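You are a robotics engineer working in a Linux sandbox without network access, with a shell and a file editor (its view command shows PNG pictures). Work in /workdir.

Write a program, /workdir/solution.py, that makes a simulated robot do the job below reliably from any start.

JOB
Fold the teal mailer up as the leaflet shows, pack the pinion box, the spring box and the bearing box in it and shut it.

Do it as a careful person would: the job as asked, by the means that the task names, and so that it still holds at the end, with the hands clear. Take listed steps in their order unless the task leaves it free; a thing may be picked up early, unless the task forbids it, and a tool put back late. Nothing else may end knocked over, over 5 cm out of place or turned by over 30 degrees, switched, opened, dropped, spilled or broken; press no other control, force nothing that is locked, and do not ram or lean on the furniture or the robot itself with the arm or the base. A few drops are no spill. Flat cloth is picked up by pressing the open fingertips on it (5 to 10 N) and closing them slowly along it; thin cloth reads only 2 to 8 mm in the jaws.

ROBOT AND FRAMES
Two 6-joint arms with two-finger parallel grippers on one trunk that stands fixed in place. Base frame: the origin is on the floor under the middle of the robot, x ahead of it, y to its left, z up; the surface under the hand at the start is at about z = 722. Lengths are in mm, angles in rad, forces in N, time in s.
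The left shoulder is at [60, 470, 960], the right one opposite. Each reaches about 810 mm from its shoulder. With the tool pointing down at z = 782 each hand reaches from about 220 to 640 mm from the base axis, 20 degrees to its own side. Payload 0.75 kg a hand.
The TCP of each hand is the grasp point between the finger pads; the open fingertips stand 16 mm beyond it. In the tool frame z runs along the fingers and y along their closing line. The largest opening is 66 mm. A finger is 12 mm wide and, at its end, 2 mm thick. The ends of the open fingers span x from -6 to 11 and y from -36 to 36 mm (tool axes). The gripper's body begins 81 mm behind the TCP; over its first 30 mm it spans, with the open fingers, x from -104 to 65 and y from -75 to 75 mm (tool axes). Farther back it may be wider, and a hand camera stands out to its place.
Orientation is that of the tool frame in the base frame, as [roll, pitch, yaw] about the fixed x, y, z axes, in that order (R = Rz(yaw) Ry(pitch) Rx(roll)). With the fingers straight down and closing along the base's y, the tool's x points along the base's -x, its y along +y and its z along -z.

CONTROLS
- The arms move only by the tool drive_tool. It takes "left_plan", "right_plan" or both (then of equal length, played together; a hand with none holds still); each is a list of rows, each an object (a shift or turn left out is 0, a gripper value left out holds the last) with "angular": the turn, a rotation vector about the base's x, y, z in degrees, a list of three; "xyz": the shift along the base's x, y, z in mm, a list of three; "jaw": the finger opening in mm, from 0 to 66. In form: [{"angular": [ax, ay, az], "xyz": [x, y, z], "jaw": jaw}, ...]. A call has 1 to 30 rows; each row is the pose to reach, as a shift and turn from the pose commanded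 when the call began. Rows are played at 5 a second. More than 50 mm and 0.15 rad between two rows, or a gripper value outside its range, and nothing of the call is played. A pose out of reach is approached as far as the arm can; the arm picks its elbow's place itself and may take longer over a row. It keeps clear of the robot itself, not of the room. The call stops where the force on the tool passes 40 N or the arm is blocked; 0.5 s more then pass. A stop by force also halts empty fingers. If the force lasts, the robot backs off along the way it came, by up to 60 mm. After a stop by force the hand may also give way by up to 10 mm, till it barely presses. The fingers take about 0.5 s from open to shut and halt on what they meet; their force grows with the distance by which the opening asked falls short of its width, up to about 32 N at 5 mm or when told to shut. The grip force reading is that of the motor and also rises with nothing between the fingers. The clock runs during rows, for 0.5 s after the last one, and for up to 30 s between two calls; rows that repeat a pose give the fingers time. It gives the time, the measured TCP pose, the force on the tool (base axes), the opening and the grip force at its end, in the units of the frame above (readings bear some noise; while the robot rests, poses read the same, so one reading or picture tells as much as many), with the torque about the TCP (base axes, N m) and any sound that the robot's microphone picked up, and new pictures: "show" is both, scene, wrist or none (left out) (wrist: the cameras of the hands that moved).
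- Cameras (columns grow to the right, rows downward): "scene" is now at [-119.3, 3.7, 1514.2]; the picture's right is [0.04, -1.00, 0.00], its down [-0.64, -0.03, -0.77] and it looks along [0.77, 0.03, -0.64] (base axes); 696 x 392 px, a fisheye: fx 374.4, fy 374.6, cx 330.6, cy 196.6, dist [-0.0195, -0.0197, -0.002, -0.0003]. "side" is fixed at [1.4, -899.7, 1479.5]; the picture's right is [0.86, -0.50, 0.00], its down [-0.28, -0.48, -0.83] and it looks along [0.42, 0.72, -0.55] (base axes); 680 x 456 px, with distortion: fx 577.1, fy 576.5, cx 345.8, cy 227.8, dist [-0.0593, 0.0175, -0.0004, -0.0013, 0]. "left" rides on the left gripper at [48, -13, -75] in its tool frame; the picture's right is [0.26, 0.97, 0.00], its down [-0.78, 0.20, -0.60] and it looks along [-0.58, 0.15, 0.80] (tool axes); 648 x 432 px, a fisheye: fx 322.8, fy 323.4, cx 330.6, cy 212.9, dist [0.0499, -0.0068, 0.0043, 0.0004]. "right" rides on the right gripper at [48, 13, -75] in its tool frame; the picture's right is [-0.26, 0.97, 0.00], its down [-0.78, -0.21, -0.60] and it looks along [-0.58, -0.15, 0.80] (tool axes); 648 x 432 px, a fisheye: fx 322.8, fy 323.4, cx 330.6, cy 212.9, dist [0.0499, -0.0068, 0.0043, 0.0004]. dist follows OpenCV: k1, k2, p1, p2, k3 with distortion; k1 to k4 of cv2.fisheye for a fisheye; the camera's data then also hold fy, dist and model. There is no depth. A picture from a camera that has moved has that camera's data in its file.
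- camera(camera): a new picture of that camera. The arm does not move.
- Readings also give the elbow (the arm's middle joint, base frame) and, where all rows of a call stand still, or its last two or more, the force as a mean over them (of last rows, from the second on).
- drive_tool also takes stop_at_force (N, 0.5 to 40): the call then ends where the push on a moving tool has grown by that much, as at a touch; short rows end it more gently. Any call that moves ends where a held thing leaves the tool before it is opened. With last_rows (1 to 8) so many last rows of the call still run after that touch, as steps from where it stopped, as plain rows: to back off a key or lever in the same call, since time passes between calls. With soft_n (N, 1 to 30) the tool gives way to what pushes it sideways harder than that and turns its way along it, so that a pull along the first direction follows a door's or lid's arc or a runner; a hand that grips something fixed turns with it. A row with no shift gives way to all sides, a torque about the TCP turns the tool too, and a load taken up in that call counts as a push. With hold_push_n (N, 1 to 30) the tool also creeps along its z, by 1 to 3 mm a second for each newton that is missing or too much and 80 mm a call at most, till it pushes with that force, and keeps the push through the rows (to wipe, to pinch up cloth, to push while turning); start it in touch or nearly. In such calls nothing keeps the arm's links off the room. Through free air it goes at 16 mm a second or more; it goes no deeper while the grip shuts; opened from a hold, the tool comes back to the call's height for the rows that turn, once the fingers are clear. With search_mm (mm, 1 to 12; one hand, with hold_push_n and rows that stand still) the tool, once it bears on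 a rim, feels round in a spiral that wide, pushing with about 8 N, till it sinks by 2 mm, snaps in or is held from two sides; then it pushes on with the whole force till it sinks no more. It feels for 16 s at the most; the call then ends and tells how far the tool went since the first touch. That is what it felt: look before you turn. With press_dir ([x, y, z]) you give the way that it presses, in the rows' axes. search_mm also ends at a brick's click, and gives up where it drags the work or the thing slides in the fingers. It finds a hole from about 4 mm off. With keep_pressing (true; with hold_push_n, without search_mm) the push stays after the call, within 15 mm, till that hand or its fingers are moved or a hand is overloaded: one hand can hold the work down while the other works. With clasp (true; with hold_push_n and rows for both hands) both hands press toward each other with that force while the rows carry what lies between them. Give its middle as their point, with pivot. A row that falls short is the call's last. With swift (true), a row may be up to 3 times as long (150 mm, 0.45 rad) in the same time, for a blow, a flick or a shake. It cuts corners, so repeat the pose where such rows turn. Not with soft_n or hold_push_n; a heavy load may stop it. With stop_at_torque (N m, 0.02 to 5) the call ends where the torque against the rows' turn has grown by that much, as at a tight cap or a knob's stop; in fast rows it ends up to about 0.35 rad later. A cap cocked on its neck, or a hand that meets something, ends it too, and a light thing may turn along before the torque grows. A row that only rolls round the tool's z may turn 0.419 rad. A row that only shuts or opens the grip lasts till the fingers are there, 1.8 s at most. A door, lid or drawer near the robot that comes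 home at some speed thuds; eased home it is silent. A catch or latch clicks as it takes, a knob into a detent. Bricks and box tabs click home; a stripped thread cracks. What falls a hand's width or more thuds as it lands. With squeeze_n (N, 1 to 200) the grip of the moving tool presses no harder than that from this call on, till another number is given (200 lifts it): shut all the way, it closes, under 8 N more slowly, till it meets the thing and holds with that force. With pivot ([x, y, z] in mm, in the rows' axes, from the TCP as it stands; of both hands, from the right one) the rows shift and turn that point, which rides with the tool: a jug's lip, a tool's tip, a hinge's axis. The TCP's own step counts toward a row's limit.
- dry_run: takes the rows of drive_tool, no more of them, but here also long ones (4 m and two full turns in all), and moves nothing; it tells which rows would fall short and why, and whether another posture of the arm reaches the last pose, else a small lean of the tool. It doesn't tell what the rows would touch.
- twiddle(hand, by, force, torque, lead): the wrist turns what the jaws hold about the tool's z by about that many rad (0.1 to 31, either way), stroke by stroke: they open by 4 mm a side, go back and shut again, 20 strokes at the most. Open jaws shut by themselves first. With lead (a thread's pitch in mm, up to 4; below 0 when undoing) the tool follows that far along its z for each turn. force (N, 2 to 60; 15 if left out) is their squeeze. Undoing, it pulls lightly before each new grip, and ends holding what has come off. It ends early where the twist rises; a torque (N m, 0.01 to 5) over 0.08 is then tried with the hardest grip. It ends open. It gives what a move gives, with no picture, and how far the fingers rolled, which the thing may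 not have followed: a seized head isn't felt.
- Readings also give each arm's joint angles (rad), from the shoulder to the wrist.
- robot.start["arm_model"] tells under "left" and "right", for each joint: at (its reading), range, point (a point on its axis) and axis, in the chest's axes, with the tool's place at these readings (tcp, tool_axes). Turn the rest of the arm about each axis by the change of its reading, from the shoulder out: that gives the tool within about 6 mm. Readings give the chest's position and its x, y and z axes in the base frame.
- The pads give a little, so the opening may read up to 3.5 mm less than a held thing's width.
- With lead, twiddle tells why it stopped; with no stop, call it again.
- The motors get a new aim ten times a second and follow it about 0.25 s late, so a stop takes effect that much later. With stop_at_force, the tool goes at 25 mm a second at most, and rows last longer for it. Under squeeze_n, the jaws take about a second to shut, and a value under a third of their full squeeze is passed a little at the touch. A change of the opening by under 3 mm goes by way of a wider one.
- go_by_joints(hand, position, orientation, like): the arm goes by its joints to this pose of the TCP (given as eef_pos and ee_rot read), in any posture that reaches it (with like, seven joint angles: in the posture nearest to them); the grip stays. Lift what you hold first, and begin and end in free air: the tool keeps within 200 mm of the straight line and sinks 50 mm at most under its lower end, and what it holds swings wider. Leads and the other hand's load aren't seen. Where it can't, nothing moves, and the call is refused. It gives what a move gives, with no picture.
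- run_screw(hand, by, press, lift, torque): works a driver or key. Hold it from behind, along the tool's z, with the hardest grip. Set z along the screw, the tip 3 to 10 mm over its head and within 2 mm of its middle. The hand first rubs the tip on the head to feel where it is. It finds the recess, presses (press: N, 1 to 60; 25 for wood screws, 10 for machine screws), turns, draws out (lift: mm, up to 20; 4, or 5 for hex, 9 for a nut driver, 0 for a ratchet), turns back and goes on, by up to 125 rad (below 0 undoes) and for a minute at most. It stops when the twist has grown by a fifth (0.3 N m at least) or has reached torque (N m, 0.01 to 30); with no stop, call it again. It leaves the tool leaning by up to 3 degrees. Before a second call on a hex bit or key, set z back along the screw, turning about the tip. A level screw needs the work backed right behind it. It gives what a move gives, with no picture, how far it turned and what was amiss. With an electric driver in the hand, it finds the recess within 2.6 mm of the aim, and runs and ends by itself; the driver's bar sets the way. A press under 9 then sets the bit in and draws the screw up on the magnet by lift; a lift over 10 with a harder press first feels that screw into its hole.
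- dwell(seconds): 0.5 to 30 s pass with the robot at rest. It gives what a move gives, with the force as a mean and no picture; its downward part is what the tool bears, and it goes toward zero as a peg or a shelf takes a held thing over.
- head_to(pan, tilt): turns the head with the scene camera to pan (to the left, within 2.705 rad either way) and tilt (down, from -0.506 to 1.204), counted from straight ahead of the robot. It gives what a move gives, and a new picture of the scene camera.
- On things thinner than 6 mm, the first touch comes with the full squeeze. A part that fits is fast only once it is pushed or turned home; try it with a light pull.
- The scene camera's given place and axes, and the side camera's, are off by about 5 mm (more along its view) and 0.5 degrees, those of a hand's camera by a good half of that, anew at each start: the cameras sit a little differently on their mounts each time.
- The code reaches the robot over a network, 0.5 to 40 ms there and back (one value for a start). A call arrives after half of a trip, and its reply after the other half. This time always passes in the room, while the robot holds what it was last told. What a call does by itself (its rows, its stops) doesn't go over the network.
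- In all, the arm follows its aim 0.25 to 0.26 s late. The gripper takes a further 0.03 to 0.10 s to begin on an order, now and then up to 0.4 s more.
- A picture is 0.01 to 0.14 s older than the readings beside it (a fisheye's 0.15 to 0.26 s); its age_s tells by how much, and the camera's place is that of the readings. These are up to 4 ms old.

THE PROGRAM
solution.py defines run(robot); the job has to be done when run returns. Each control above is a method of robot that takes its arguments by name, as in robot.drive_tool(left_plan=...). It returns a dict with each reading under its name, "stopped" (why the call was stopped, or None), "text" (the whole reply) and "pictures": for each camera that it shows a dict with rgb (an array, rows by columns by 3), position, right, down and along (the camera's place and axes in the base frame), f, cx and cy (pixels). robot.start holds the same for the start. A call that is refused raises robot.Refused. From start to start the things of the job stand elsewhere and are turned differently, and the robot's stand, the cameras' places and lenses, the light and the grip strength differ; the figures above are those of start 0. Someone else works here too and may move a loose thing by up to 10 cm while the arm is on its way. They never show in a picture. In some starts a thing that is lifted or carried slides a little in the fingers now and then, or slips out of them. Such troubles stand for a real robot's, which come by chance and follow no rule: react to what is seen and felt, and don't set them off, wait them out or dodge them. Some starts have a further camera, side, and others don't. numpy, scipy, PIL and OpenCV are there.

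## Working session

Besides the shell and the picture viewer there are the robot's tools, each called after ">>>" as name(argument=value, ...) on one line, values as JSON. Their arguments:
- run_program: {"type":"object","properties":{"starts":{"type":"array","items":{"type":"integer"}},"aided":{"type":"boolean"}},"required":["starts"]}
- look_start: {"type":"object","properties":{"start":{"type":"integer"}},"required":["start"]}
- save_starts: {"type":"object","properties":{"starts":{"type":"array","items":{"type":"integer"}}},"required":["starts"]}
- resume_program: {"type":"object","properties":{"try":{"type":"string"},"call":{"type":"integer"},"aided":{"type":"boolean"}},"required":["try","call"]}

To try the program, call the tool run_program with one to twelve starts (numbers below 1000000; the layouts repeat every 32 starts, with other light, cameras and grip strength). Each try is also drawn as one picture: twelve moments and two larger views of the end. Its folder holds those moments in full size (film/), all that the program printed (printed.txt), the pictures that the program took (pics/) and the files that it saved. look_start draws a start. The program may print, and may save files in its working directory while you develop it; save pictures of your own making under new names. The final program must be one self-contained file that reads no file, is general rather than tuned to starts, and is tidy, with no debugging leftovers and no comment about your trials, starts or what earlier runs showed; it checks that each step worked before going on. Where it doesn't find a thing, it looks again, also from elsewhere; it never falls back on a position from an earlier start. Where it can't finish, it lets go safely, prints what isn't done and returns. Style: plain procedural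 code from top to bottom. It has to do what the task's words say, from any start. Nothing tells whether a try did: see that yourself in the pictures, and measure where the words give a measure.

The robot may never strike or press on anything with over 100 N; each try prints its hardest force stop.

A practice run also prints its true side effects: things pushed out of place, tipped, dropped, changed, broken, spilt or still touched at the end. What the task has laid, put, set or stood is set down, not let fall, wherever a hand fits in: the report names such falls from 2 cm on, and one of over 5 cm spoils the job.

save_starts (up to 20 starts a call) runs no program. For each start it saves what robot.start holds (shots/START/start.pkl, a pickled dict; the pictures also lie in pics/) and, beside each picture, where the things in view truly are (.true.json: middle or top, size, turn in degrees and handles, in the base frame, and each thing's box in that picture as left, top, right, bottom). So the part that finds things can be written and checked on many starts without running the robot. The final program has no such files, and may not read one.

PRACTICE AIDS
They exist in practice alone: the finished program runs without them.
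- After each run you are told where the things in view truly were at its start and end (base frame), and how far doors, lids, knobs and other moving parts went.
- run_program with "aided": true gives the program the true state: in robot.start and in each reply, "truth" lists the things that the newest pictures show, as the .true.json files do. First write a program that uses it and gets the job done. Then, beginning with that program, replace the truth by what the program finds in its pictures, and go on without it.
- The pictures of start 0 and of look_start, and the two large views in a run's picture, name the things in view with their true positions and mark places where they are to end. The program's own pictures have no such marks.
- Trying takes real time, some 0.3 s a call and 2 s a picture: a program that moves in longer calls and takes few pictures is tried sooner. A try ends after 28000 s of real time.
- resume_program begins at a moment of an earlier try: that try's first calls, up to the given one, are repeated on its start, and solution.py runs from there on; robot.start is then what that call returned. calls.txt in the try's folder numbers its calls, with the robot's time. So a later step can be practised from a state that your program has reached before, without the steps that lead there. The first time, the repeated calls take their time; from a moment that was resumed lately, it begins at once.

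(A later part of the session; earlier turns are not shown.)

```bash
cd /workdir; cat dev/sim.py dev/vt.py dev/util.py dev/coll.py dev/mont.py; ls runs | tail -8; nproc; free -g
```

```text
"""offline walk through the whole job: reach, keep-out and clearance margins"""
import sys; sys.path.insert(0,'/workdir/dev')
import core, see, find, job, main, util, coll, pickle, traceback
from main import *
from scipy.spatial import cKDTree
LEAF=pickle.load(open('/workdir/dev/leaflet.pkl','rb')); LOG=[]; S={}
def cloud(J):
    return coll.hand_pts(np.zeros(3),np.eye(3),J)
CL={j:cloud(j) for j in (0,33,66)}
def body(h,q,j):
    P,R,ax,pt=chain(h,q); C=CL[int(round(j/33))*33]@R.T+P
    return C,P,R,pt
def fake_play(robot,rows,show='none',**o):
    op=next(f.name for f in traceback.extract_stack()[::-1] if f.filename.endswith(('job.py','main.py')) and f.name not in('arrive','carry','<lambda>'))
    carrying=any(f.name=='carry' for f in traceback.extract_stack())
    for h,rs in rows.items():
        oh='left' if h=='right' else 'right'; O=cKDTree(body(oh,ARM[oh]['goal'],ARM[oh]['jaw'])[0])
        for n,(q,j,p) in enumerate(rs):
            C,P,R,pt=body(h,q,j); x0,k,ya,yb=LEAF[S['s']]; z=C[:,2]-722; ya,yb=(ya+yb)/2-205,(ya+yb)/2+205
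            m=dict(lim=100*np.minimum(q-LOW,HIGH-q).min(),reach=605-np.linalg.norm(pt[3]-SHOULDER[h]),q5=100*abs(q[4]),deck=np.maximum(C[:,0]-179,C[:,2]-850).min(),
                   leaf=np.max([x0+k*(C[:,1]-100)+0.45*z-C[:,0],ya-C[:,1],C[:,1]-yb,z-260],0).min(),shirt=np.max([S['shirt']-C[:,1],z-50,C[:,0]-500],0).min(),hand=O.query(C[::3])[0].min(),dq=30-100*np.abs(q-ARM[h]['goal']).max())
            if 'tray' in ROOM and op not in('pick','pack'): m['tray']=np.maximum(C[:,1]-np.interp(C[:,0],*ROOM['tray']),z-20).min()
            if S.get('panels') and not carrying:
                res=coll.clear(BOX['axes'].T@(P-BOX['at']),BOX['axes'].T@R,j,BOX['angles'],10)
                for (a,b),v in res.items():
                    if a[:3] not in ('tip','fin') or op in ('park','unhold','press_down'): m[a.strip('+-')+'/'+b]=min(v,m.get(a.strip('+-')+'/'+b,99))
            LOG.append((op,h,m)); ARM[h].update(goal=q,read=q,jaw=j,push=p,width=max(j,S.get('w',0)))
class Rb:
    def __getattr__(s,k): return lambda **kw: None
AFTER={'clamp_lift':14,'back':89,'front':90,'ear':85,'outer':40,'wing':95,'tuck':49,'lid':90}
def fake_look(robot,*hands,changed={}):
    op=traceback.extract_stack()[-2].name
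    for i,k in enumerate(changed):
        if op=='clamp_lift': BOX['angles'][k]=14
        elif op=='lift_by_ear': BOX['angles'][k]=22
        elif i==0 or op=='square_walls': BOX['angles'][k]=AFTER[k.split()[-1]]
    if op=='fold_ear' and 'left' in list(changed)[0]: BOX['angles']['back']=82
def fake_find(view,name,*a,**k):
    T=S['T'][name]; S['w']=SIZES[name][1]-1.5 if S['step']=='packing the boxes' else 0
    pose=np.array([*T['centre'][:2],T['yaw']],float)
    if S['w']:
        if S.get('n_'+name,0)>=2 and S.get('far_'+name): pose=np.array([*S['T']['spring box']['centre'][:2],T['yaw']],float)
        S['n_'+name]=S.get('n_'+name,0)+1; rank,_,w=reachable_grip(name,pose); S['w']=w-1.5
        if rank: S['far_'+name]=1
    return 0.5,pose
core.play=fake_play
for m in (core,find,job,main):
    m.trim=lambda *a,**k:None; m.look=fake_look; m.pictures=lambda r,*c:[{'name':n} for n in c]; m.find_part=fake_find; m.take_readings=lambda r:None
    m.search_mailer=lambda *a:(set_frame(S['T']['teal mailer']['centre'],S['T']['teal mailer']['yaw']+90),1)[1]; m.fit=lambda *a:np.zeros((2,3)); m.find_fingers=lambda v:(S.setdefault('views',[]).append(len(v)),np.zeros(3))[1]
_te=job.take_ear
def take_ear(r): S['w']=55; _te(r); S['w']=0
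job.take_ear=take_ear
SHIRT=dict(enumerate([392,412,420,368,368,416,464,416,416,368,364,416,364,460,368,364,416,368,368,364,468,368,368,420,468,468,364,368,368,468,468,368]))
LIM=dict(lim=8,reach=12,q5=15,deck=14,leaf=12,shirt=-16,hand=15,dq=-10,tray=5)
def walk(s,first=0,last=99,panels=False):
    S.clear(); S.update(s=s,T=util.truth(s),shirt=SHIRT[s],panels=panels); BOX.clear(); BOX['angles']={k:0. for k in HINGES}; LATCHED.clear(); ROOM.clear(); set_frame((400,100),0)
    for h,sg in SIDES.items():
        q=solve(h,np.array([330.,125*sg,1000]),DOWN); ARM[h]=dict(offset=np.zeros(6),mount=np.zeros(6),goal=q,read=q,jaw=66.,push=np.zeros(3),width=66)
    out=[]
    for i,(what,step,*args) in list(enumerate(main.STEPS))[:last+1]:
        LOG.clear(); S['step']=what; S['w']=0; err=''
        try: step(Rb(),*args)
        except Trouble as e: err='FAIL %s %s'%(e,[f.name for f in traceback.extract_tb(e.__traceback__)][1:4])
        W={}
        for op,h,m in LOG:
            for k,v in m.items():
                if v<LIM.get(k,3): W[op,h[0],k]=min(v,W.get((op,h[0],k),99))
        if i>=first and (W or err): out.append('  %d %s %s'%(i,' '.join('%s.%s.%s=%.0f'%(*k,v) for k,v in W.items()),err))
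        if err: break
    print(s,S.get('views'),'\n'.join(out).strip())
if __name__=='__main__':
    a=sys.argv
    for s in eval(a[1]): walk(s,int(a[2]),int(a[3]),len(a)>4)
"""offline vision tests on saved looks"""
import sys; sys.path.insert(0,'/workdir/dev')
import pickle, glob, time
from find import *
import find
from PIL import Image
np.set_printoptions(suppress=True,precision=1,linewidth=200)
def load(path):
    d=pickle.load(open('/workdir/runs/%s.pkl'%path if not path.endswith('pkl') else path,'rb')); ARM.update(d['arm']); HEAD.update(d['head']); LATCHED.clear(); LATCHED.update(d['latched'])
    for v in d['views']: v['colour']=cv2.GaussianBlur(v['rgb'].astype(np.float32),(0,0),0.8)
    set_frame(*d['before'][:2]); BOX['angles'].update(d['before'][2]); return d
def draw(view,reach=2.5,scale=1):
    im=cv2.resize(view['rgb'],None,fx=scale,fy=scale,interpolation=cv2.INTER_CUBIC); pts,panel,px,nm,gain=visible_edges(view)
    if len(pts):
        off,st=find_edges(view,px,nm,np.clip(reach*np.linalg.norm(gain,axis=1),1.5,45))
        for p,s in zip(px,st): cv2.circle(im,tuple(np.int32(np.round((p+.5)*scale-.5))),1,{1:(255,255,0),-1:(255,0,0),0:(90,90,255)}[s],-1)
    return im
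def panel(views,reach=2.5):
    ims=[]
    for v in views:
        if v['name']=='scene':
            c=project(v,BOX['at']+[20,0,50]).astype(int)*2; im=np.pad(draw(v,reach,2),((300,300),(300,300),(0,0))); ims.append(im[c[1]+300-216:c[1]+300+216,c[0]+300-230:c[0]+300+230])
        else: ims.append(draw(v,reach))
    return np.hstack(ims)
def save(rows):
    w=max(r.shape[1] for r in rows); Image.fromarray(np.vstack([np.pad(r,((0,0),(0,w-r.shape[1]),(0,0))) for r in rows])).save('/tmp/m.png')
import numpy as np, cv2, json, pickle, glob
from PIL import Image
def load_pic(path):
    p=json.load(open(path.replace('.png','.json')))
    p={k:(np.array(v) if isinstance(v,list) else v) for k,v in p.items()}
    p['rgb']=np.array(Image.open(path).convert('RGB'))
    return p
def project(p,P):
    P=np.asarray(P,float); d=P-p['position']
    x=d@p['right']; y=d@p['down']; z=d@p['along']
    k=p['dist']
    if p['model']=='fisheye':
        r=np.hypot(x,y)+1e-9; t=np.arctan2(r,z); t2=t*t
        td=t*(1+t2*(k[0]+t2*(k[1]+t2*(k[2]+t2*k[3]))))
        u=x/r*td; v=y/r*td
    else:
        a=x/z;b=y/z;r2=a*a+b*b; f=1+r2*(k[0]+r2*(k[1]+r2*k[4]))
        u=a*f+2*k[2]*a*b+k[3]*(r2+2*a*a); v=b*f+k[2]*(r2+2*b*b)+2*k[3]*a*b
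    return np.stack([p['cx']+p['f']*u,p['cy']+p['fy']*v],-1)
def ortho(p,z,x0,x1,y0,y1,s=1.0):
    xs=np.arange(x1,x0,-1/s); ys=np.arange(y1,y0,-1/s)
    X,Y=np.meshgrid(xs,ys,indexing='ij')
    uv=project(p,np.stack([X,Y,np.full_like(X,z)],-1)).astype(np.float32)
    return cv2.remap(p['rgb'],uv[...,0],uv[...,1],cv2.INTER_CUBIC)
def truth(s):
    T={}
    for f in glob.glob(f'/workdir/shots/{s}/pics/*.true.json'):
        for t in json.load(open(f))['things']: T[t['name']]=t
    return T
def start(s): return pickle.load(open(f'/workdir/shots/{s}/start.pkl','rb'))
"""offline clearance between a gripper and the mailer's panels (mailer frame)"""
from model import *
import cv2
def mir(P,s): return [(x,s*y) for x,y in P]
OUT={'base':[(-51.5,-83),(51.5,-83),(51.5,83),(-51.5,83)],'front':[(-112.5,-82),(-51.5,-82),(-51.5,82),(-112.5,82)],'back':[(112.5,-82),(51.5,-82),(51.5,82),(112.5,82)],
 'lid':[(112.5,-74),(212,-74),(212,74),(112.5,74)],'tuck':[(212,-68.5),(246,-68.5),(260.5,-62.5),(266.5,-48),(266.5,48),(260.5,62.5),(246,68.5),(212,68.5)]}
EAR=[(110.3,80),(109,103.5),(95,129),(58,129),(54.3,125.5),(54.3,80)]
for sd,s in (('left',1),('right',-1)):
    OUT[sd+' back ear']=mir(EAR,s); OUT[sd+' front ear']=mir([(-x,y) for x,y in EAR],s)
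    OUT[sd+' wing']=mir([(204.5,74),(187,125.5),(157,125.5),(145,117.5),(130,104.5),(119,90),(114.5,77),(114.5,74)],s)
    OUT[sd+' outer']=mir([(-52.8,83.3),(52.8,83.3),(52.8,144.5),(-52.8,144.5)],s); OUT[sd+' top']=mir([(-52.8,144.5),(52.8,144.5),(52.8,151.5),(-52.8,151.5)],s)
    OUT[sd+' inner']=mir([(-49.3,151.5),(49.3,151.5),(46,211),(-46,211)],s)
PTS={}
for k,P in OUT.items():
    P=np.array(P,float); L=[a+(b-a)*t for a,b in zip(P,np.roll(P,-1,0)) for t in np.arange(0,1,3/np.linalg.norm(b-a))]
    L+=[(x,y) for x in np.arange(P[:,0].min(),P[:,0].max(),5) for y in np.arange(P[:,1].min(),P[:,1].max(),5) if cv2.pointPolygonTest(P.astype(np.float32),(float(x),float(y)),False)>0]
    PTS[k]=np.c_[np.array(L),np.full(len(L),1.5)]
def boxes(J):
    B=[('rail',(-22,-75,-103),(22,75,-78)),('body',(-32,-32,-230),(32,32,-103)),('cam',(22,-30,-97),(72,30,-75)),('d405',(-115,-21,-145),(-60,21,-97)),('brk',(-60,-15,-125),(-22,15,-100))]
    for z in np.arange(16,-78,-3.):
        zz=z-1.5; hx=np.interp(-zz,[-16,0,50],[5,8,27]); cx=np.interp(-zz,[-16,50],[2,0]); th=np.interp(-zz,[-16,0,20,40,78],[2,8,17,24,28])
        nm='tip' if z>5 else 'fin'
        B+=[(nm+'+',(cx-hx,J/2,z-3),(cx+hx,J/2+th,z)),(nm+'-',(cx-hx,-J/2-th,z-3),(cx+hx,-J/2,z))]
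    return B
def posed(ang):
    out={}
    for k,P in PTS.items():
        R,t=panel_frame(k,ang); out[k]=P@R.T+t
    return out
def clear(P,R,J,ang,lim=8,skip=()):
    B=boxes(J); lo=np.array([b[1] for b in B]); hi=np.array([b[2] for b in B]); res={}
    for k,W in posed(ang).items():
        if k in skip: continue
        Q=(W-P)@R; Q=Q[(np.abs(Q[:,1])<95)&(Q[:,2]<35)&(np.abs(Q[:,0])<135)]
        if not len(Q): continue
        d=np.maximum(lo[None]-Q[:,None],Q[:,None]-hi[None]); dist=(np.linalg.norm(np.maximum(d,0),axis=2)+np.minimum(d[...,:2].max(2),0)*(d.max(2)<0)).min(0)-1.5
        for b,v in zip(B,dist):
            if v<lim: res[b[0],k]=min(res.get((b[0],k),99),v)
    return res
def hand_pts(P,R,J):
    L=[]
    for n,a,b in boxes(J):
        g=[np.linspace(a[i],b[i],max(2,int((b[i]-a[i])/12)+1)) for i in range(3)]; L.append(np.stack(np.meshgrid(*g),-1).reshape(-1,3))
    return np.vstack(L)@R.T+P
def hands(a,b):
    from scipy.spatial import cKDTree
    return cKDTree(hand_pts(*a)).query(hand_pts(*b))[0].min()
def tool(p,R,J=0,finger=0): return np.array(p,float)-R@[2,finger,16],R,J
def fmt(res): return ' '.join('%s/%s=%.0f'%(a,b,v) for (a,b),v in sorted(res.items(),key=lambda x:x[1]))
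import sys
from PIL import Image, ImageDraw
def mont(files,out,cols=3,scale=1.0,crop=None):
    ims=[Image.open(f).convert('RGB') for f in files]
    if crop: ims=[i.crop(crop) for i in ims]
    ims=[i.resize((int(i.width*scale),int(i.height*scale)),Image.LANCZOS) for i in ims]
    w=max(i.width for i in ims);h=max(i.height for i in ims)
    cols=min(cols,len(ims)); rows=(len(ims)+cols-1)//cols
    W=Image.new('RGB',(w*cols,h*rows))
    for k,i in enumerate(ims):
        ImageDraw.Draw(i).text((3,3),files[k].split('/')[-1],fill=(255,255,0))
        W.paste(i,(w*(k%cols),h*(k//cols)))
    W.save(out)
if __name__=='__main__':
    a=sys.argv[1:]; cols=int(a[0]); scale=float(a[1]); crop=None; a=a[2:]
    if ',' in a[0]: crop=tuple(int(v) for v in a[0].split(',')); a=a[1:]
    mont(a,'/tmp/m.png',cols,scale,crop)
058_start7
059_start7
060_start7
061_start7
062_start27
063_start21
063_start24
063_start27
2
               total        used        free      shared  buff/cache   available
Mem:               3           0           3           0           0           3
Swap:              0           0           0
```

```bash
cd /workdir; cut -c1-170 runs/063_start27/printed.txt | head -150
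```

```text
== 0 finding the blank and the boxes
  calibrated 13 [2678  387] [334.8  99.8 722. ] 3.1 gauge [ 0.8 -0.2  0.1]
    left [-0.4 -0.4  0.3  0.5 -0.1 -2.6] [-1.6  0.4  3.7  0.1 -0.2  0. ]
    right [ 0.6 -0.2 -0.  -1.  -0.6 -1.4] [-3.6  1.   5.2 -0.4 -0.2 -0. ]
MARK m0 call 48 t=81
== 1 laying the blank out
  52 look sl (335,99,3) s0.97 err [ 0.6 -0.9  0.3]  | 
   56 clamped [ 78 100   3] F [-4  6 22] j57  box(-0,1,-0)
   57 rolled [79 93 21] F [-6  7 22] j51 LBE=48 box(-0,1,-0)
  62 look sl (338,91,3) s0.97 err [ 1.  -0.1 -0.2] LBE=19/20 | LBE=20
  66 look sl (338,92,3) s0.94 err [ 1.1  0.9 -0.4]  | 
   71 ear held [ 80 102   3] F [-3  3  5] j53  box(-1,-1,0)
   72 carried [ 83 101   7] F [ 5 -7 -6] j53  box(0,-1,0)
  77 look slr (331,94,20) s0.94 err [-0.1  1.9  0.2]  | 
MARK m1 call 77 t=113
== 2 the back wall
  81 look sr (332,94,20) s0.91 err [0.8 1.8 0. ]  | 
  89 look sl (331,93,20) s0.94 err [0.7 1.4 0.1]  | 
   92 ear held [ 82 101   2] F [-2  4  8] j53 LBE=17 box(-1,-1,-0)
   93 lifted [ 71 102  26] F [ 0 -2  2] j53 back=49 box(-1,-0,-0)
  97 look sl (332,93,20) s0.89 err [ 0.4 -0.1  0.1] back=16/49 | 
   99 up [-16  40 134] F [ 2 -1  4] j0 back=17 box(-0,0,-0)
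   101 crease 10 143 [12 25 35] F [ 1 -2  1] j0  box(-0,0,-0)
   102 crease 16 167 [ 3 37 16] F [ 2 -1  4] j0  box(-0,0,-0)
  107 look sl (331,93,20) s0.95 err [-0.6 -0.2 -0. ] back=16/17 LBE=16/16 RBE=-2/0 RW=-1/0 | 
   109 up [-12  41 133] F [2 0 5] j0 back=115 lid=11 box(3,-2,-2) tilt2
   111 crease 10 140 [26 23 42] F [4 2 5] j0 back=135 lid=-6 LBE=-1 RW=-9 box(2,-2,-2)
   112 crease 16 140 [26 26 37] F [4 2 9] j0 LBE=-6 RBE=-6 RW=-13 box(2,-0,-1)
   113 crease 21 140 [25 27 34] F [ 6  2 10] j0 back=140 lid=-10 LBE=-13 RBE=-11 box(1,-0,-1)
   114 crease 25 140 [24 28 31] F [ 8 -1 12] j0 back=143 LBE=-20 RBE=-18 RW=-20 box(1,-0,0)
   115 crease 28 140 [23 29 30] F [ 9 -2 13] j0 LBE=-24 RBE=-23 RW=-25 box(-0,0,0)
   116 crease 30 140 [23 30 29] F [ 8 -2 13] j0 LBE=-27 RBE=-26 RW=-28 box(-0,0,0)
   117 crease 30 140 [23 30 28] F [ 8 -2 13] j0 back=147 box(-0,0,0)
   118 crease 32 141 [22 31 28] F [10 -3 15] j0 RW=-31 box(-0,0,0)
   119 crease 32 144 [22 31 25] F [10 -4 17] j0 back=150 LBE=-39 RBE=-38 RW=-36 box(-1,1,1)
   120 crease 32 153 [18 32 21] F [11 -6 18] j0 back=157 lid=-6 LBE=-60 RBE=-63 RW=-47 box(-2,1,1)
  125 look sl (328,92,21) s0.56 err [-0.8 -0.3  0.2] back=101/140 LBE=18/-60 RBE=-10/-30 RW=5/-23 | back=140 lid=1 RBE=-30 RW=-23
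MARK m2 call 127 t=209
== 3 moving the mailer up
  131 look sl (328,93,21) s0.45 err [-0.4  0.1  0.3] back=140/91 LBE=-60/-28 | back=91 LBE=-28
  135 look sl (328,92,21) s0.90 err [-0.6 -1.1  0.2]  | 
   137 tuck held [ 47  34 196] F [-2  6  1] j2  box(-0,0,-0)
  144 look slr (381,114,1) s0.95 err [-1.   1.1 -0.4]  | back=88
MARK m3 call 144 t=226
== 4 the front wall
  148 look sl (382,114,1) s0.97 err [-0.   1.4 -0.4]  | 
   153 clamped [-80  29   3] F [-6  6 25] j64  box(-0,-1,0)
   154 rolled [-75  29  22] F [-5  3 21] j58 front=38 back=82 box(1,-1,0)
  159 look sl (385,114,1) s0.94 err [ 0.6  1.9 -0.4] front=13/14 | front=14
  163 look sr (385,114,1) s0.94 err [ 0.3  1.8 -0.6]  | 
  172 look sl (385,114,1) s0.94 err [ 0.6  2.2 -0.4]  | 
   177 up [-33  24  58] F [ 1 -5 -1] j49 front=86 box(-1,-1,0)
   179 crease 10 140 [-8 23 42] F [-3  2 13] j25 front=136 LFE=-4 RFE=-26 box(0,-1,-1)
   180 crease 16 141 [-7 23 39] F [-1 -2 16] j25 front=140 LFE=-10 RFE=-36 box(0,-1,-1)
   181 crease 21 144 [-9 24 35] F [-3  1 16] j25 front=143 LFE=-17 RFE=-44 box(0,-1,-1)
   182 crease 25 149 [-6 24 31] F [-5  3 19] j25 front=148 LFE=-32 RFE=-54 box(0,-1,-1)
   183 crease 28 150 [-6 24 31] F [-10   7  30] j25  box(0,-1,-1)
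   NOTE 184 stopped in row 4 (left hand): the force on the tool passed its limit at 40 N (the readings are from after the stop); the commanded pose is now the measured on
Trying again: stopped in row 4 (left hand): the force on the tool passed its limit at 40 N (the readings are from after the stop); the commanded pose is now the measured 
  191 look sl (385,113,0) s0.75 err [-0.5 -0.1  0.2] front=98/87 LFE=-1/-16 RFE=1/-28 | front=87 LFE=-16 RFE=-28
MARK m4 call 192 t=282
== 5 the left ears
  196 look sr (386,114,0) s0.92 err [ 0.7  1.7 -0.1]  | 
  204 look sl (386,113,0) s0.93 err [-0.6  0.7  0.1]  | 
   207 clamped [-30 179   2] F [-9  7 31] j63  box(1,-1,-0)
   208 rolled [-30 171  23] F [-6  5 26] j61 front=78 LT=3 LI=42 box(1,-1,-0)
  213 look sl (386,114,0) s0.91 err [-0.8  1.2  0.1] front=86/77 LI=17/16 | LI=16
   217 ear over [32 54 17] F [-5  5  5] j0 LBE=149 LW=9 box(1,-1,-0)
  224 look sl (388,114,0) s0.91 err [ 0.2  0.9 -0.1] LBE=86/90 LW=4/9 | LBE=90
   227 ear over [-30  52  19] F [ 8 -2 -6] j0 back=86 LFE=159 LT=-2 LI=12 box(4,-6,-3)
  232 look sl (392,108,-2) s0.91 err [0.2 0.2 0.5] LFE=5/96 | LFE=96
MARK m5 call 232 t=378
== 6 the left wall
   236 scooped [-13 167  61] F [ 6  1 -7] j66 LO=9 LT=4 LI=23 box(-0,1,-0)
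   238 curled [-13  12  79] F [-7  4  4] j66 LO=91 LT=66 LI=42 box(-0,1,-0)
  244 look sl (390,109,-2) s0.89 err [-1.7  0.3  0.5] LO=46/91 LT=26/66 LI=25/20 | LI=20
   246 front squared [-54  20  41] F [-7  6  3] j0 front=92 LO=46 box(2,-0,-1)
   248 back squared [ 28  22 198] F [11 -9  0] j0 front=87 back=93 lid=9 tuck=4 LW=-10 box(2,-0,-1)
  253 look sl (391,107,-2) s0.64 err [-1.2 -2.1  0.4] front=84/87 back=89/91 LW=4/-10 LO=94/46 | lid=1
   257 die [-11  69  62] F [2 0 5] j60 LW=-2 LO=81 LI=38 box(1,2,-0)
   258 down [-8 73 21] F [-2  5  8] j29 LO=90 LT=99 LI=56 box(1,2,-0)
   260 pinched [-8 83 23] F [ 3 -2 -3] j8 LFE=90 LT=69 LI=111 box(1,2,-0)
   NOTE 261 heard: click
   261 dragged [-6 83 16] F [-7  8 22] j9 LT=80 LI=100 box(1,2,-0)
   263 seated [-12  79  63] F [-2  1 11] j0 LT=94 LI=85 box(1,2,-0)
  268 look sl (391,109,-2) s0.89 err [-0.9  0.2  0.4]  | 
MARK m6 call 270 t=466
== 7 turning the mailer round
  274 look sl (391,112,-3) s0.92 err [-0.4  3.3  0.3]  | 
   277 wall held [-12  80  35] F [ 3 -1  5] j8  box(0,-1,-0)
   279 turned [-12  82  39] F [ 13 -13   2] j8  box(1,3,0)
  285 look slr (383,113,177) s0.88 err [-0.2  1.3 -0. ]  | 
MARK m7 call 285 t=496
== 8 the right ears
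  289 look sr (384,113,177) s0.90 err [ 1.1  1.6 -0.3]  | 
  297 look sl (382,113,177) s0.97 err [-0.6  1.3 -0.1]  | 
   303 clamped [ -18 -179    2] F [ 5 -3 20] j62  box(-1,1,0)
   304 rolled [ -18 -173   21] F [ 1 -3 20] j60 RT=6 RI=31 box(-1,1,0)
  309 look sl (382,113,177) s0.98 err [-0.6  1.5  0. ] RI=10/10 | RT=0 RI=10
   313 ear over [ 28 -53  21] F [-6  1 -7] j0 RBE=151 box(-1,1,-0)
  318 look sl (382,113,177) s0.89 err [ 0.  -0.2  0.3] RBE=-1/91 | RBE=91
   324 ear over [-29 -54  18] F [ 7 -4  5] j0 RFE=152 box(0,-0,-0)
  330 look sl (382,113,177) s0.94 err [-0.  -0.2  0.3] RFE=31/91 | RFE=91
MARK m8 call 330 t=596
== 9 the right wall
   333 scooped [ -14 -166   61] F [ 2 -1 -7] j66 RO=11 RT=6 RI=18 box(-0,-0,-0)
   335 curled [-17 -10  81] F [-2  0  5] j66 RT=74 RI=30 box(-0,-0,-0)
  340 look sl (380,115,178) s0.87 err [-2.   2.2  0.7] RO=48/11 RT=23/74 RI=23/13 | RI=13
   342 scooped [ -14 -164   63] F [ 1 -1 -6] j66 RO=46 RT=36 box(-2,2,-1)
   344 curled [-17  -8  81] F [-2  0  5] j66 RT=82 RI=26 box(-2,2,-1)
  349 look sl (380,115,178) s0.88 err [-1.9  2.2  0.6] RO=48/46 RT=25/82 RI=26/13 | RI=13
   353 die [-13 -71  64] F [0 0 6] j60 RO=49 RT=92 RI=23 box(-2,2,-1)
   NOTE 354 stopped in row 6 (left hand): the force on the tool passed its limit at 40 N (the readings are from after the stop); the commanded pose is now the measured on
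Trying again: stopped in row 6 (left hand): the force on the tool passed its limit at 40 N (the readings are from after the stop); the commanded pose is now the measured 
  361 look sl (381,114,177) s0.83 err [-1.6  0.9  0.3] RT=82/52 | RO=42 RT=52 RI=13
TROUBLE the side wall does not latch at insist:61 < side_wall:106 < drive:76

real 1211 s, cpu 18 s
```

```bash
cd /workdir; cut -c1-150 runs/063_start21/printed.txt | sed -n '5,22p;60,112p'; echo ======; cut -c1-150 runs/063_start24/printed.txt | sed -n '5,100p' | grep -v "look s. .*  | $"
```

```text
MARK m0 call 48 t=81
== 1 laying the blank out
  52 look sl (429,133,49) s0.96 err [ 1.1 -0.   0.2]  | 
   55 clamped [ 77 100   2] F [-2  9 24] j57  box(-1,1,-0)
   56 rolled [77 96 19] F [ 1  2 21] j48 LBE=46 box(-1,1,-0)
  61 look sl (435,127,49) s0.95 err [ 0.2 -0.3 -0. ] LBE=20/20 | LBE=20
  65 look sl (435,127,49) s0.94 err [-0.4 -0.4 -0.2]  | 
   67 ear held [ 81 103   2] F [-2  7 11] j53  box(-0,-1,0)
   68 carried [ 82 103   5] F [ 5 -7 -6] j53  box(2,0,1)
  73 look slr (343,154,12) s0.29 err [18.9 25.1 -8.8] tuck=-6/0 | 
   OVERRIDE pose
MARK m1 call 73 t=112
== 2 the back wall
  77 look sr (322,134,19) s0.93 err [-1.9  1.5 -0.3]  | 
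  83 look sl (323,132,20) s0.91 err [-0.9 -0.8 -0.2]  | 
   87 ear held [ 82 102   2] F [-3  5  7] j53  box(1,0,0)
   88 lifted [ 69 101  26] F [ 1 -2  2] j53 back=50 LBE=16 box(1,2,1)
  92 look sl (325,131,19) s0.94 err [ 0.4 -1.4 -0.3] back=17/50 | 
  186 look sl (397,130,-0) s0.95 err [ 0.9 -0.9 -0.2] front=90/90 LFE=-33/-34 RFE=-33/-34 | front=90 LFE=-34 RFE=-34
MARK m4 call 187 t=282
== 5 the left ears
  191 look sr (395,132,-1) s0.92 err [-1.1  0.9 -0.3]  | 
  197 look sl (395,130,-0) s0.94 err [-0.7 -0.8 -0.2]  | 
   200 clamped [-29 180   2] F [-7  6 22] j61  box(1,1,0)
   201 rolled [-29 173  22] F [-4  3 22] j58 front=86 LI=41 box(1,1,0)
  206 look sl (395,130,-0) s0.94 err [-1.7 -0.4 -0.2] front=89/82 LI=16/16 | front=82 LI=16
   210 ear over [34 53 20] F [-5  4  5] j0 LBE=153 LW=14 box(2,0,0)
  216 look sl (397,130,-1) s0.90 err [ 0.2 -0.3 -0.5] LBE=86/92 LW=2/14 | LBE=92
   219 ear over [-29  54  22] F [ 7  0 -8] j0 LFE=146 box(-0,0,1)
  224 look sl (397,131,-1) s0.91 err [-0.4  0.1 -0.6] LFE=-1/88 | LFE=88
MARK m5 call 224 t=374
== 6 the left wall
   228 scooped [-11 166  63] F [ 7  1 -6] j64 LO=10 LT=5 LI=23 box(0,-0,1)
   230 curled [-12  11  83] F [-7  3  5] j64 LFE=96 LBE=97 LO=91 LT=56 LI=46 box(0,-0,1)
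  236 look sl (397,131,-1) s0.87 err [-0.4  0.3 -0.6] LO=46/91 LT=23/56 | LFE=88 LBE=92 LI=21
   238 front squared [-54  20  45] F [-9  8  6] j0 front=93 LO=46 LT=26 box(1,-0,1)
   240 back squared [ 29  21 201] F [10 -8  0] j0 back=93 lid=9 box(1,-0,1)
  245 look sl (397,131,-1) s0.78 err [-1.3  0.6 -0.4] front=91/91 back=91/93 LO=92/46 LT=56/26 | lid=1
   248 die [-10  68  61] F [1 1 5] j60 back=79 LW=73 LO=86 LT=57 LI=42 box(1,-1,0)
   249 down [-9 69 19] F [-4  5  7] j29 LO=90 LT=73 LI=84 box(1,-1,0)
   NOTE 250 stopped in row 3 (left hand): the held thing left the tool; the commanded pose is now the measured one
   252 pinched [-9 81 19] F [ 7 -4 -4] j8 LT=66 LI=114 box(0,1,0)
   253 dragged [-8 81 15] F [-12  11  29] j9  box(0,1,0)
   258 seated [-13  76  66] F [-7  2 21] j0 LBE=96 LW=57 LO=54 LT=43 LI=75 box(0,1,0)
  263 look sl (396,132,-1) s0.39 err [-1.1 -0.7 -0.3] back=94/81 LW=15/57 | LBE=90 LT=39 LI=68
MARK m6 call 265 t=466
== 7 turning the mailer round
  269 look sl (397,133,-1) s0.67 err [ 0.2  0.2 -0.7]  | LO=50
   273 wall held [-9 77 40] F [1 0 8] j2 front=77 back=74 LFE=77 LO=23 LT=17 LI=73 box(3,-67,-0) tilt23
   275 turned [-13  83  41] F [ 13 -13   3] j2 LO=0 LT=23 LI=67 box(-4,-68,-0)
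  281 look slr (385,127,177) s0.34 err [ -6.2 -55.3  -0.2] front=91/77 back=82/76 RBE=-37/-30 | LO=13 LT=29 LI=64 RBE=-30
   OVERRIDE pose
  285 look sl (391,185,176) s0.69 err [ 0.2  2.6 -0.7]  | 
   289 wall held [-11  80  35] F [-1  1  5] j2 LFE=91 box(-2,1,1)
   290 turned [-11  79  38] F [ 12 -14   1] j2 LFE=86 RFE=-31 box(-8,-5,-4)
  296 look slr (392,118,173) s0.76 err [-0.5 -0.9 -0.1]  | 
MARK m7 call 296 t=517
== 8 the right ears
  300 look sr (393,115,173) s0.73 err [ 0.7 -3.5  0.5]  | 
  307 look sl (393,119,173) s0.66 err [-0.4 -0.2 -0. ] front=79/87 | front=87 LFE=91 LO=-0 LT=17 LI=96
   310 clamped [ -14 -181    2] F [10 -4 25] j63  box(-0,-0,0)
   311 rolled [ -14 -177   20] F [ 7 -6 23] j60 LI=99 RI=36 box(-0,-0,0)
  316 look sl (393,119,173) s0.84 err [ 0.2 -0.2 -0.1] RI=15/13 | LT=14 RI=13
   322 ear over [ 31 -53  20] F [-10   1  -7] j0 back=84 LFE=95 LI=103 RBE=150 box(-1,-0,0)
  327 look sl (394,116,172) s0.90 err [-0.6 -1.6 -0.2] RBE=83/90 | front=91 back=79 LT=10 RBE=90
   334 ear over [-32 -51  21] F [10 -3  5] j0 LFE=101 LT=7 LI=110 RFE=156 box(-4,-0,-1)
  340 look sl (397,116,170) s0.90 err [-0.4 -0.1 -0.3] RFE=94/102 | RFE=102
MARK m8 call 340 t=616
== 9 the right wall
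   342 scooped [ -12 -164   63] F [ 1  0 -7] j66 RO=11 RT=5 RI=21 box(-1,1,0)
   344 curled [-16  -9  87] F [-1 -1  7] j66 RO=91 RT=53 RI=46 box(-1,1,0)
======
MARK m0 call 48 t=81
== 1 laying the blank out
   58 clamped [ 75 101   2] F [-4  4 26] j57  box(-0,2,-0)
   59 rolled [75 98 19] F [-4  3 19] j47 LBE=44 box(-0,1,-0)
  64 look sl (303,224,-13) s0.93 err [ 0.8 -2.2 -0.1] LBE=16/17 | LBE=17
   73 ear held [ 81 101   2] F [-5  2 11] j53  box(-1,-0,0)
   74 carried [ 80 102   5] F [ 5 -6 -6] j53  box(-2,1,-0)
  79 look slr (323,198,20) s0.93 err [-0.1  1.1 -0.5]  | 
MARK m1 call 79 t=112
== 2 the back wall
   94 ear held [ 82 102   2] F [-1  4  8] j53  box(-0,1,1)
   95 lifted [ 70 104  25] F [ 1 -2  5] j53 back=49 box(-1,1,1)
  99 look sl (324,197,20) s0.91 err [ 1.3 -0.9 -0.6] back=17/49 | 
   101 up [-18  43 132] F [1 0 5] j0 back=17 box(-1,1,1)
   103 crease 10 144 [11 26 34] F [2 0 0] j0  box(-1,1,1)
   104 crease 16 163 [-1 35 21] F [2 0 4] j0  box(-1,1,1)
  109 look sl (323,197,20) s0.97 err [ 0.6 -0.7 -0.8] back=17/17 LBE=18/15 RBE=-3/0 RW=-4/1 | 
   111 up [-15  43 135] F [2 0 6] j0 back=115 lid=11 box(2,-1,-1)
   113 crease 10 140 [24 26 39] F [5 1 5] j0 back=136 lid=-5 LBE=-2 RBE=-3 RW=-9 box(0,-0,-0)
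   114 crease 16 140 [23 27 36] F [8 0 7] j0 LBE=-8 RBE=-8 box(0,-0,-0)
   115 crease 21 140 [21 28 35] F [ 9 -2  9] j0 back=141 LBE=-14 RBE=-12 RW=-15 box(-1,-0,1)
   116 crease 25 140 [19 30 33] F [11 -1 11] j0 LBE=-18 RBE=-16 RW=-20 box(-2,0,1)
   117 crease 28 142 [18 31 31] F [11 -2 12] j0 back=144 LBE=-23 RBE=-21 RW=-24 box(-3,1,2)
   118 crease 30 150 [14 32 26] F [11 -3 19] j0 back=151 LBE=-42 RBE=-42 RW=-38 box(-3,1,2)
   119 crease 30 158 [11 32 21] F [11 -2 20] j0 back=158 lid=-10 LBE=-64 RBE=-68 RW=-47 box(-3,1,2)
  124 look sl (320,197,21) s0.55 err [ 0.1 -0.3 -0.3] back=107/139 LBE=16/-64 RBE=-17/-33 RW=8/-21 | back=139 lid=1 RBE=-33 RW=-21
MARK m2 call 126 t=203
== 3 moving the mailer up
  130 look sl (321,197,22) s0.42 err [ 0.9 -0.2 -0.1] back=137/91 LBE=-64/-32 | back=91 LBE=-32
   136 tuck held [ 46  35 192] F [-3  7  0] j2  box(-2,2,0)
  143 look slr (379,206,1) s0.75 err [-0.3 -0.4 -0.7]  | back=87
MARK m3 call 143 t=220
== 4 the front wall
   153 clamped [-81  32   2] F [-9  7 30] j62  box(-1,-1,1)
   NOTE 154 stopped in row 8 (left hand): the force on the tool passed its limit at 40 N (the readings are from after the stop); the commanded pose is
Trying again: stopped in row 8 (left hand): the force on the tool passed its limit at 40 N (the readings are from after the stop); the commanded pose 
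  161 look sl (384,205,0) s0.69 err [ 0.4 -0.8 -0.2] front=8/9 | front=9 back=80
   177 up [-30  25  57] F [ 1 -1  0] j49 front=79 box(7,1,-5)
   179 crease 10 142 [-8 26 37] F [-1  1  6] j26 front=128 box(9,2,-7)
   180 crease 16 146 [-5 26 35] F [-4  3 10] j27 front=133 box(9,2,-7)
   181 crease 21 151 [-3 25 32] F [-5  2 16] j27 front=139 LFE=-8 RFE=-8 box(9,2,-7)
   182 crease 25 155 [ 0 25 30] F [-5  3 21] j27 front=144 LFE=-21 RFE=-21 box(9,2,-7)
   183 crease 28 159 [ 0 25 27] F [-7  3 23] j24 front=149 LFE=-35 RFE=-35 box(9,2,-7)
  187 look sl (395,209,-6) s0.93 err [0.5 0.1 0.1] front=85/85 LFE=-11/-14 RFE=-14/-14 | front=85 LFE=-14 RFE=-14
MARK m4 call 188 t=275
== 5 the left ears
Trying again: the left hand cannot reach [385. 394. 810.]
  201 look sl (394,208,-6) s0.86 err [-0.1 -0.5  0. ] LI=4/1 | 
Trying again: the left hand cannot reach [383. 391. 810.]
  204 look sl (394,208,-6) s0.85 err [-0.2 -0.5  0. ] LI=4/1 | 
Trying again: the left hand cannot reach [383. 391. 810.]
  207 look sl (394,208,-6) s0.85 err [-0.2 -0.5  0.1] LI=4/1 | 
TROUBLE the left inner panel springs back at insist:61 < bend:65 < ears:98 < drive:76

real 493 s, cpu 13 s
```

```bash
cd /workdir; ls runs/063_start21/pics | sed -n '1,400p' | grep png | tr '\n' ' ' | cut -c1-900; echo; sed -n '66,80p' runs/063_start21/calls.txt | cut -c1-200; awk '/^#### 69 /,/^#### 71 /' runs/063_start21/texts.txt | cut -c1-200 | head -40
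```

```text
000_left.png 000_right.png 000_scene.png 000_side.png 002_scene.png 004_scene.png 007_left.png 011_left.png 015_left.png 019_left.png 023_left.png 027_left.png 031_left.png 036_right.png 040_right.png 044_right.png 048_right.png 052_right.png 056_scene.png 058_scene.png 060_scene.png 064_scene.png 065_left.png 074_scene.png 075_left.png 078_scene.png 079_left.png 086_scene.png 087_left.png 088_right.png 091_scene.png 092_right.png 097_scene.png 098_left.png 107_scene.png 108_left.png 119_scene.png 120_left.png 139_scene.png 140_left.png 145_scene.png 146_left.png 154_scene.png 155_left.png 156_right.png 159_scene.png 160_left.png 167_scene.png 168_left.png 169_right.png 172_scene.png 173_left.png 181_scene.png 182_left.png 185_scene.png 186_right.png 192_scene.png 193_left.png 208_scene.png 209_left.png 213_scene.png 214_right.png 219_scene.png 220_left.png 228_scene.png 229_left.png 240

66 103.8 s drive_tool
67 106.2 s drive_tool
68 108.8 s drive_tool
69 110.8 s drive_tool
70 111.9 s dwell
71 111.9 s camera
72 112.0 s camera
73 112.0 s camera
74 115.8 s drive_tool
75 116.9 s dwell
76 116.9 s camera
77 117.0 s camera
78 118.3 s drive_tool
79 119.5 s drive_tool
80 120.2 s drive_tool
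#### 69 drive_tool
clock: 110.8
left_eef_pos: [376.4, 246.6, 795.3]
left_ee_rot: [-3.082, 0.037, 1.984]
left_ft_force: [-0.3, 0.8, -6.7]
left_ft_torque: [-0.01, -0.1, 0.01]
left_gripper_width: 66.0
left_grasp_force: 0.1
left_joint angles: [0.579, 0.424, 0.0, 1.943, 0.098, 0.78, -0.649]
left_elbow: [209.0, 373.0, 1209.2]
right_eef_pos: [348.6, -251.3, 984.0]
right_ee_rot: [-3.14, 0.002, -1.829]
right_ft_force: [1.4, 2.3, -0.2]
right_ft_torque: [-0.02, -0.06, -0.04]
right_gripper_width: 66.0
right_grasp_force: 0.0
right_joint angles: [0.649, 0.038, 0.0, 1.782, -0.002, 1.321, -0.665]
right_elbow: [117.0, -427.0, 1258.0]
left joints allow a turn about the tool's z of: [2.269, -3.665]
chest position: [-0.3, 0.1, 959.8]
chest axes: [[1.0, 0.0, 0.0], [0.0, 1.0, 0.0], [0.0, 0.0, 1.0]]
head pan, tilt: [0.099, 0.951]
#### 70 dwell
clock: 111.9
left_eef_pos: [376.3, 246.3, 795.8]
left_ee_rot: [-3.081, 0.035, 1.983]
left_ft_force: [-1.0, -0.7, -6.1]
left_mean force: [0.19, 0.08, -6.27]
left_ft_torque: [0.02, -0.09, 0.06]
left_gripper_width: 66.0
left_grasp_force: 0.0
left_joint angles: [0.579, 0.424, 0.0, 1.941, 0.099, 0.784, -0.653]
left_elbow: [209.0, 373.0, 1209.2]
right_eef_pos: [348.6, -251.3, 984.0]
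right_ee_rot: [-3.14, 0.002, -1.829]
right_ft_force: [2.3, 2.5, -0.7]
right_mean force: [2.36, 2.01, -0.55]
right_ft_torque: [-0.01, 0.0, -0.04]
right_gripper_width: 66.0
right_grasp_force: 0.1
```

```bash
cd /workdir/runs/063_start21/pics; python3 /workdir/dev/mont.py 3 0.8 086_scene.png 087_left.png 088_right.png 091_scene.png 079_left.png 092_right.png
```

```text
(no output)
```

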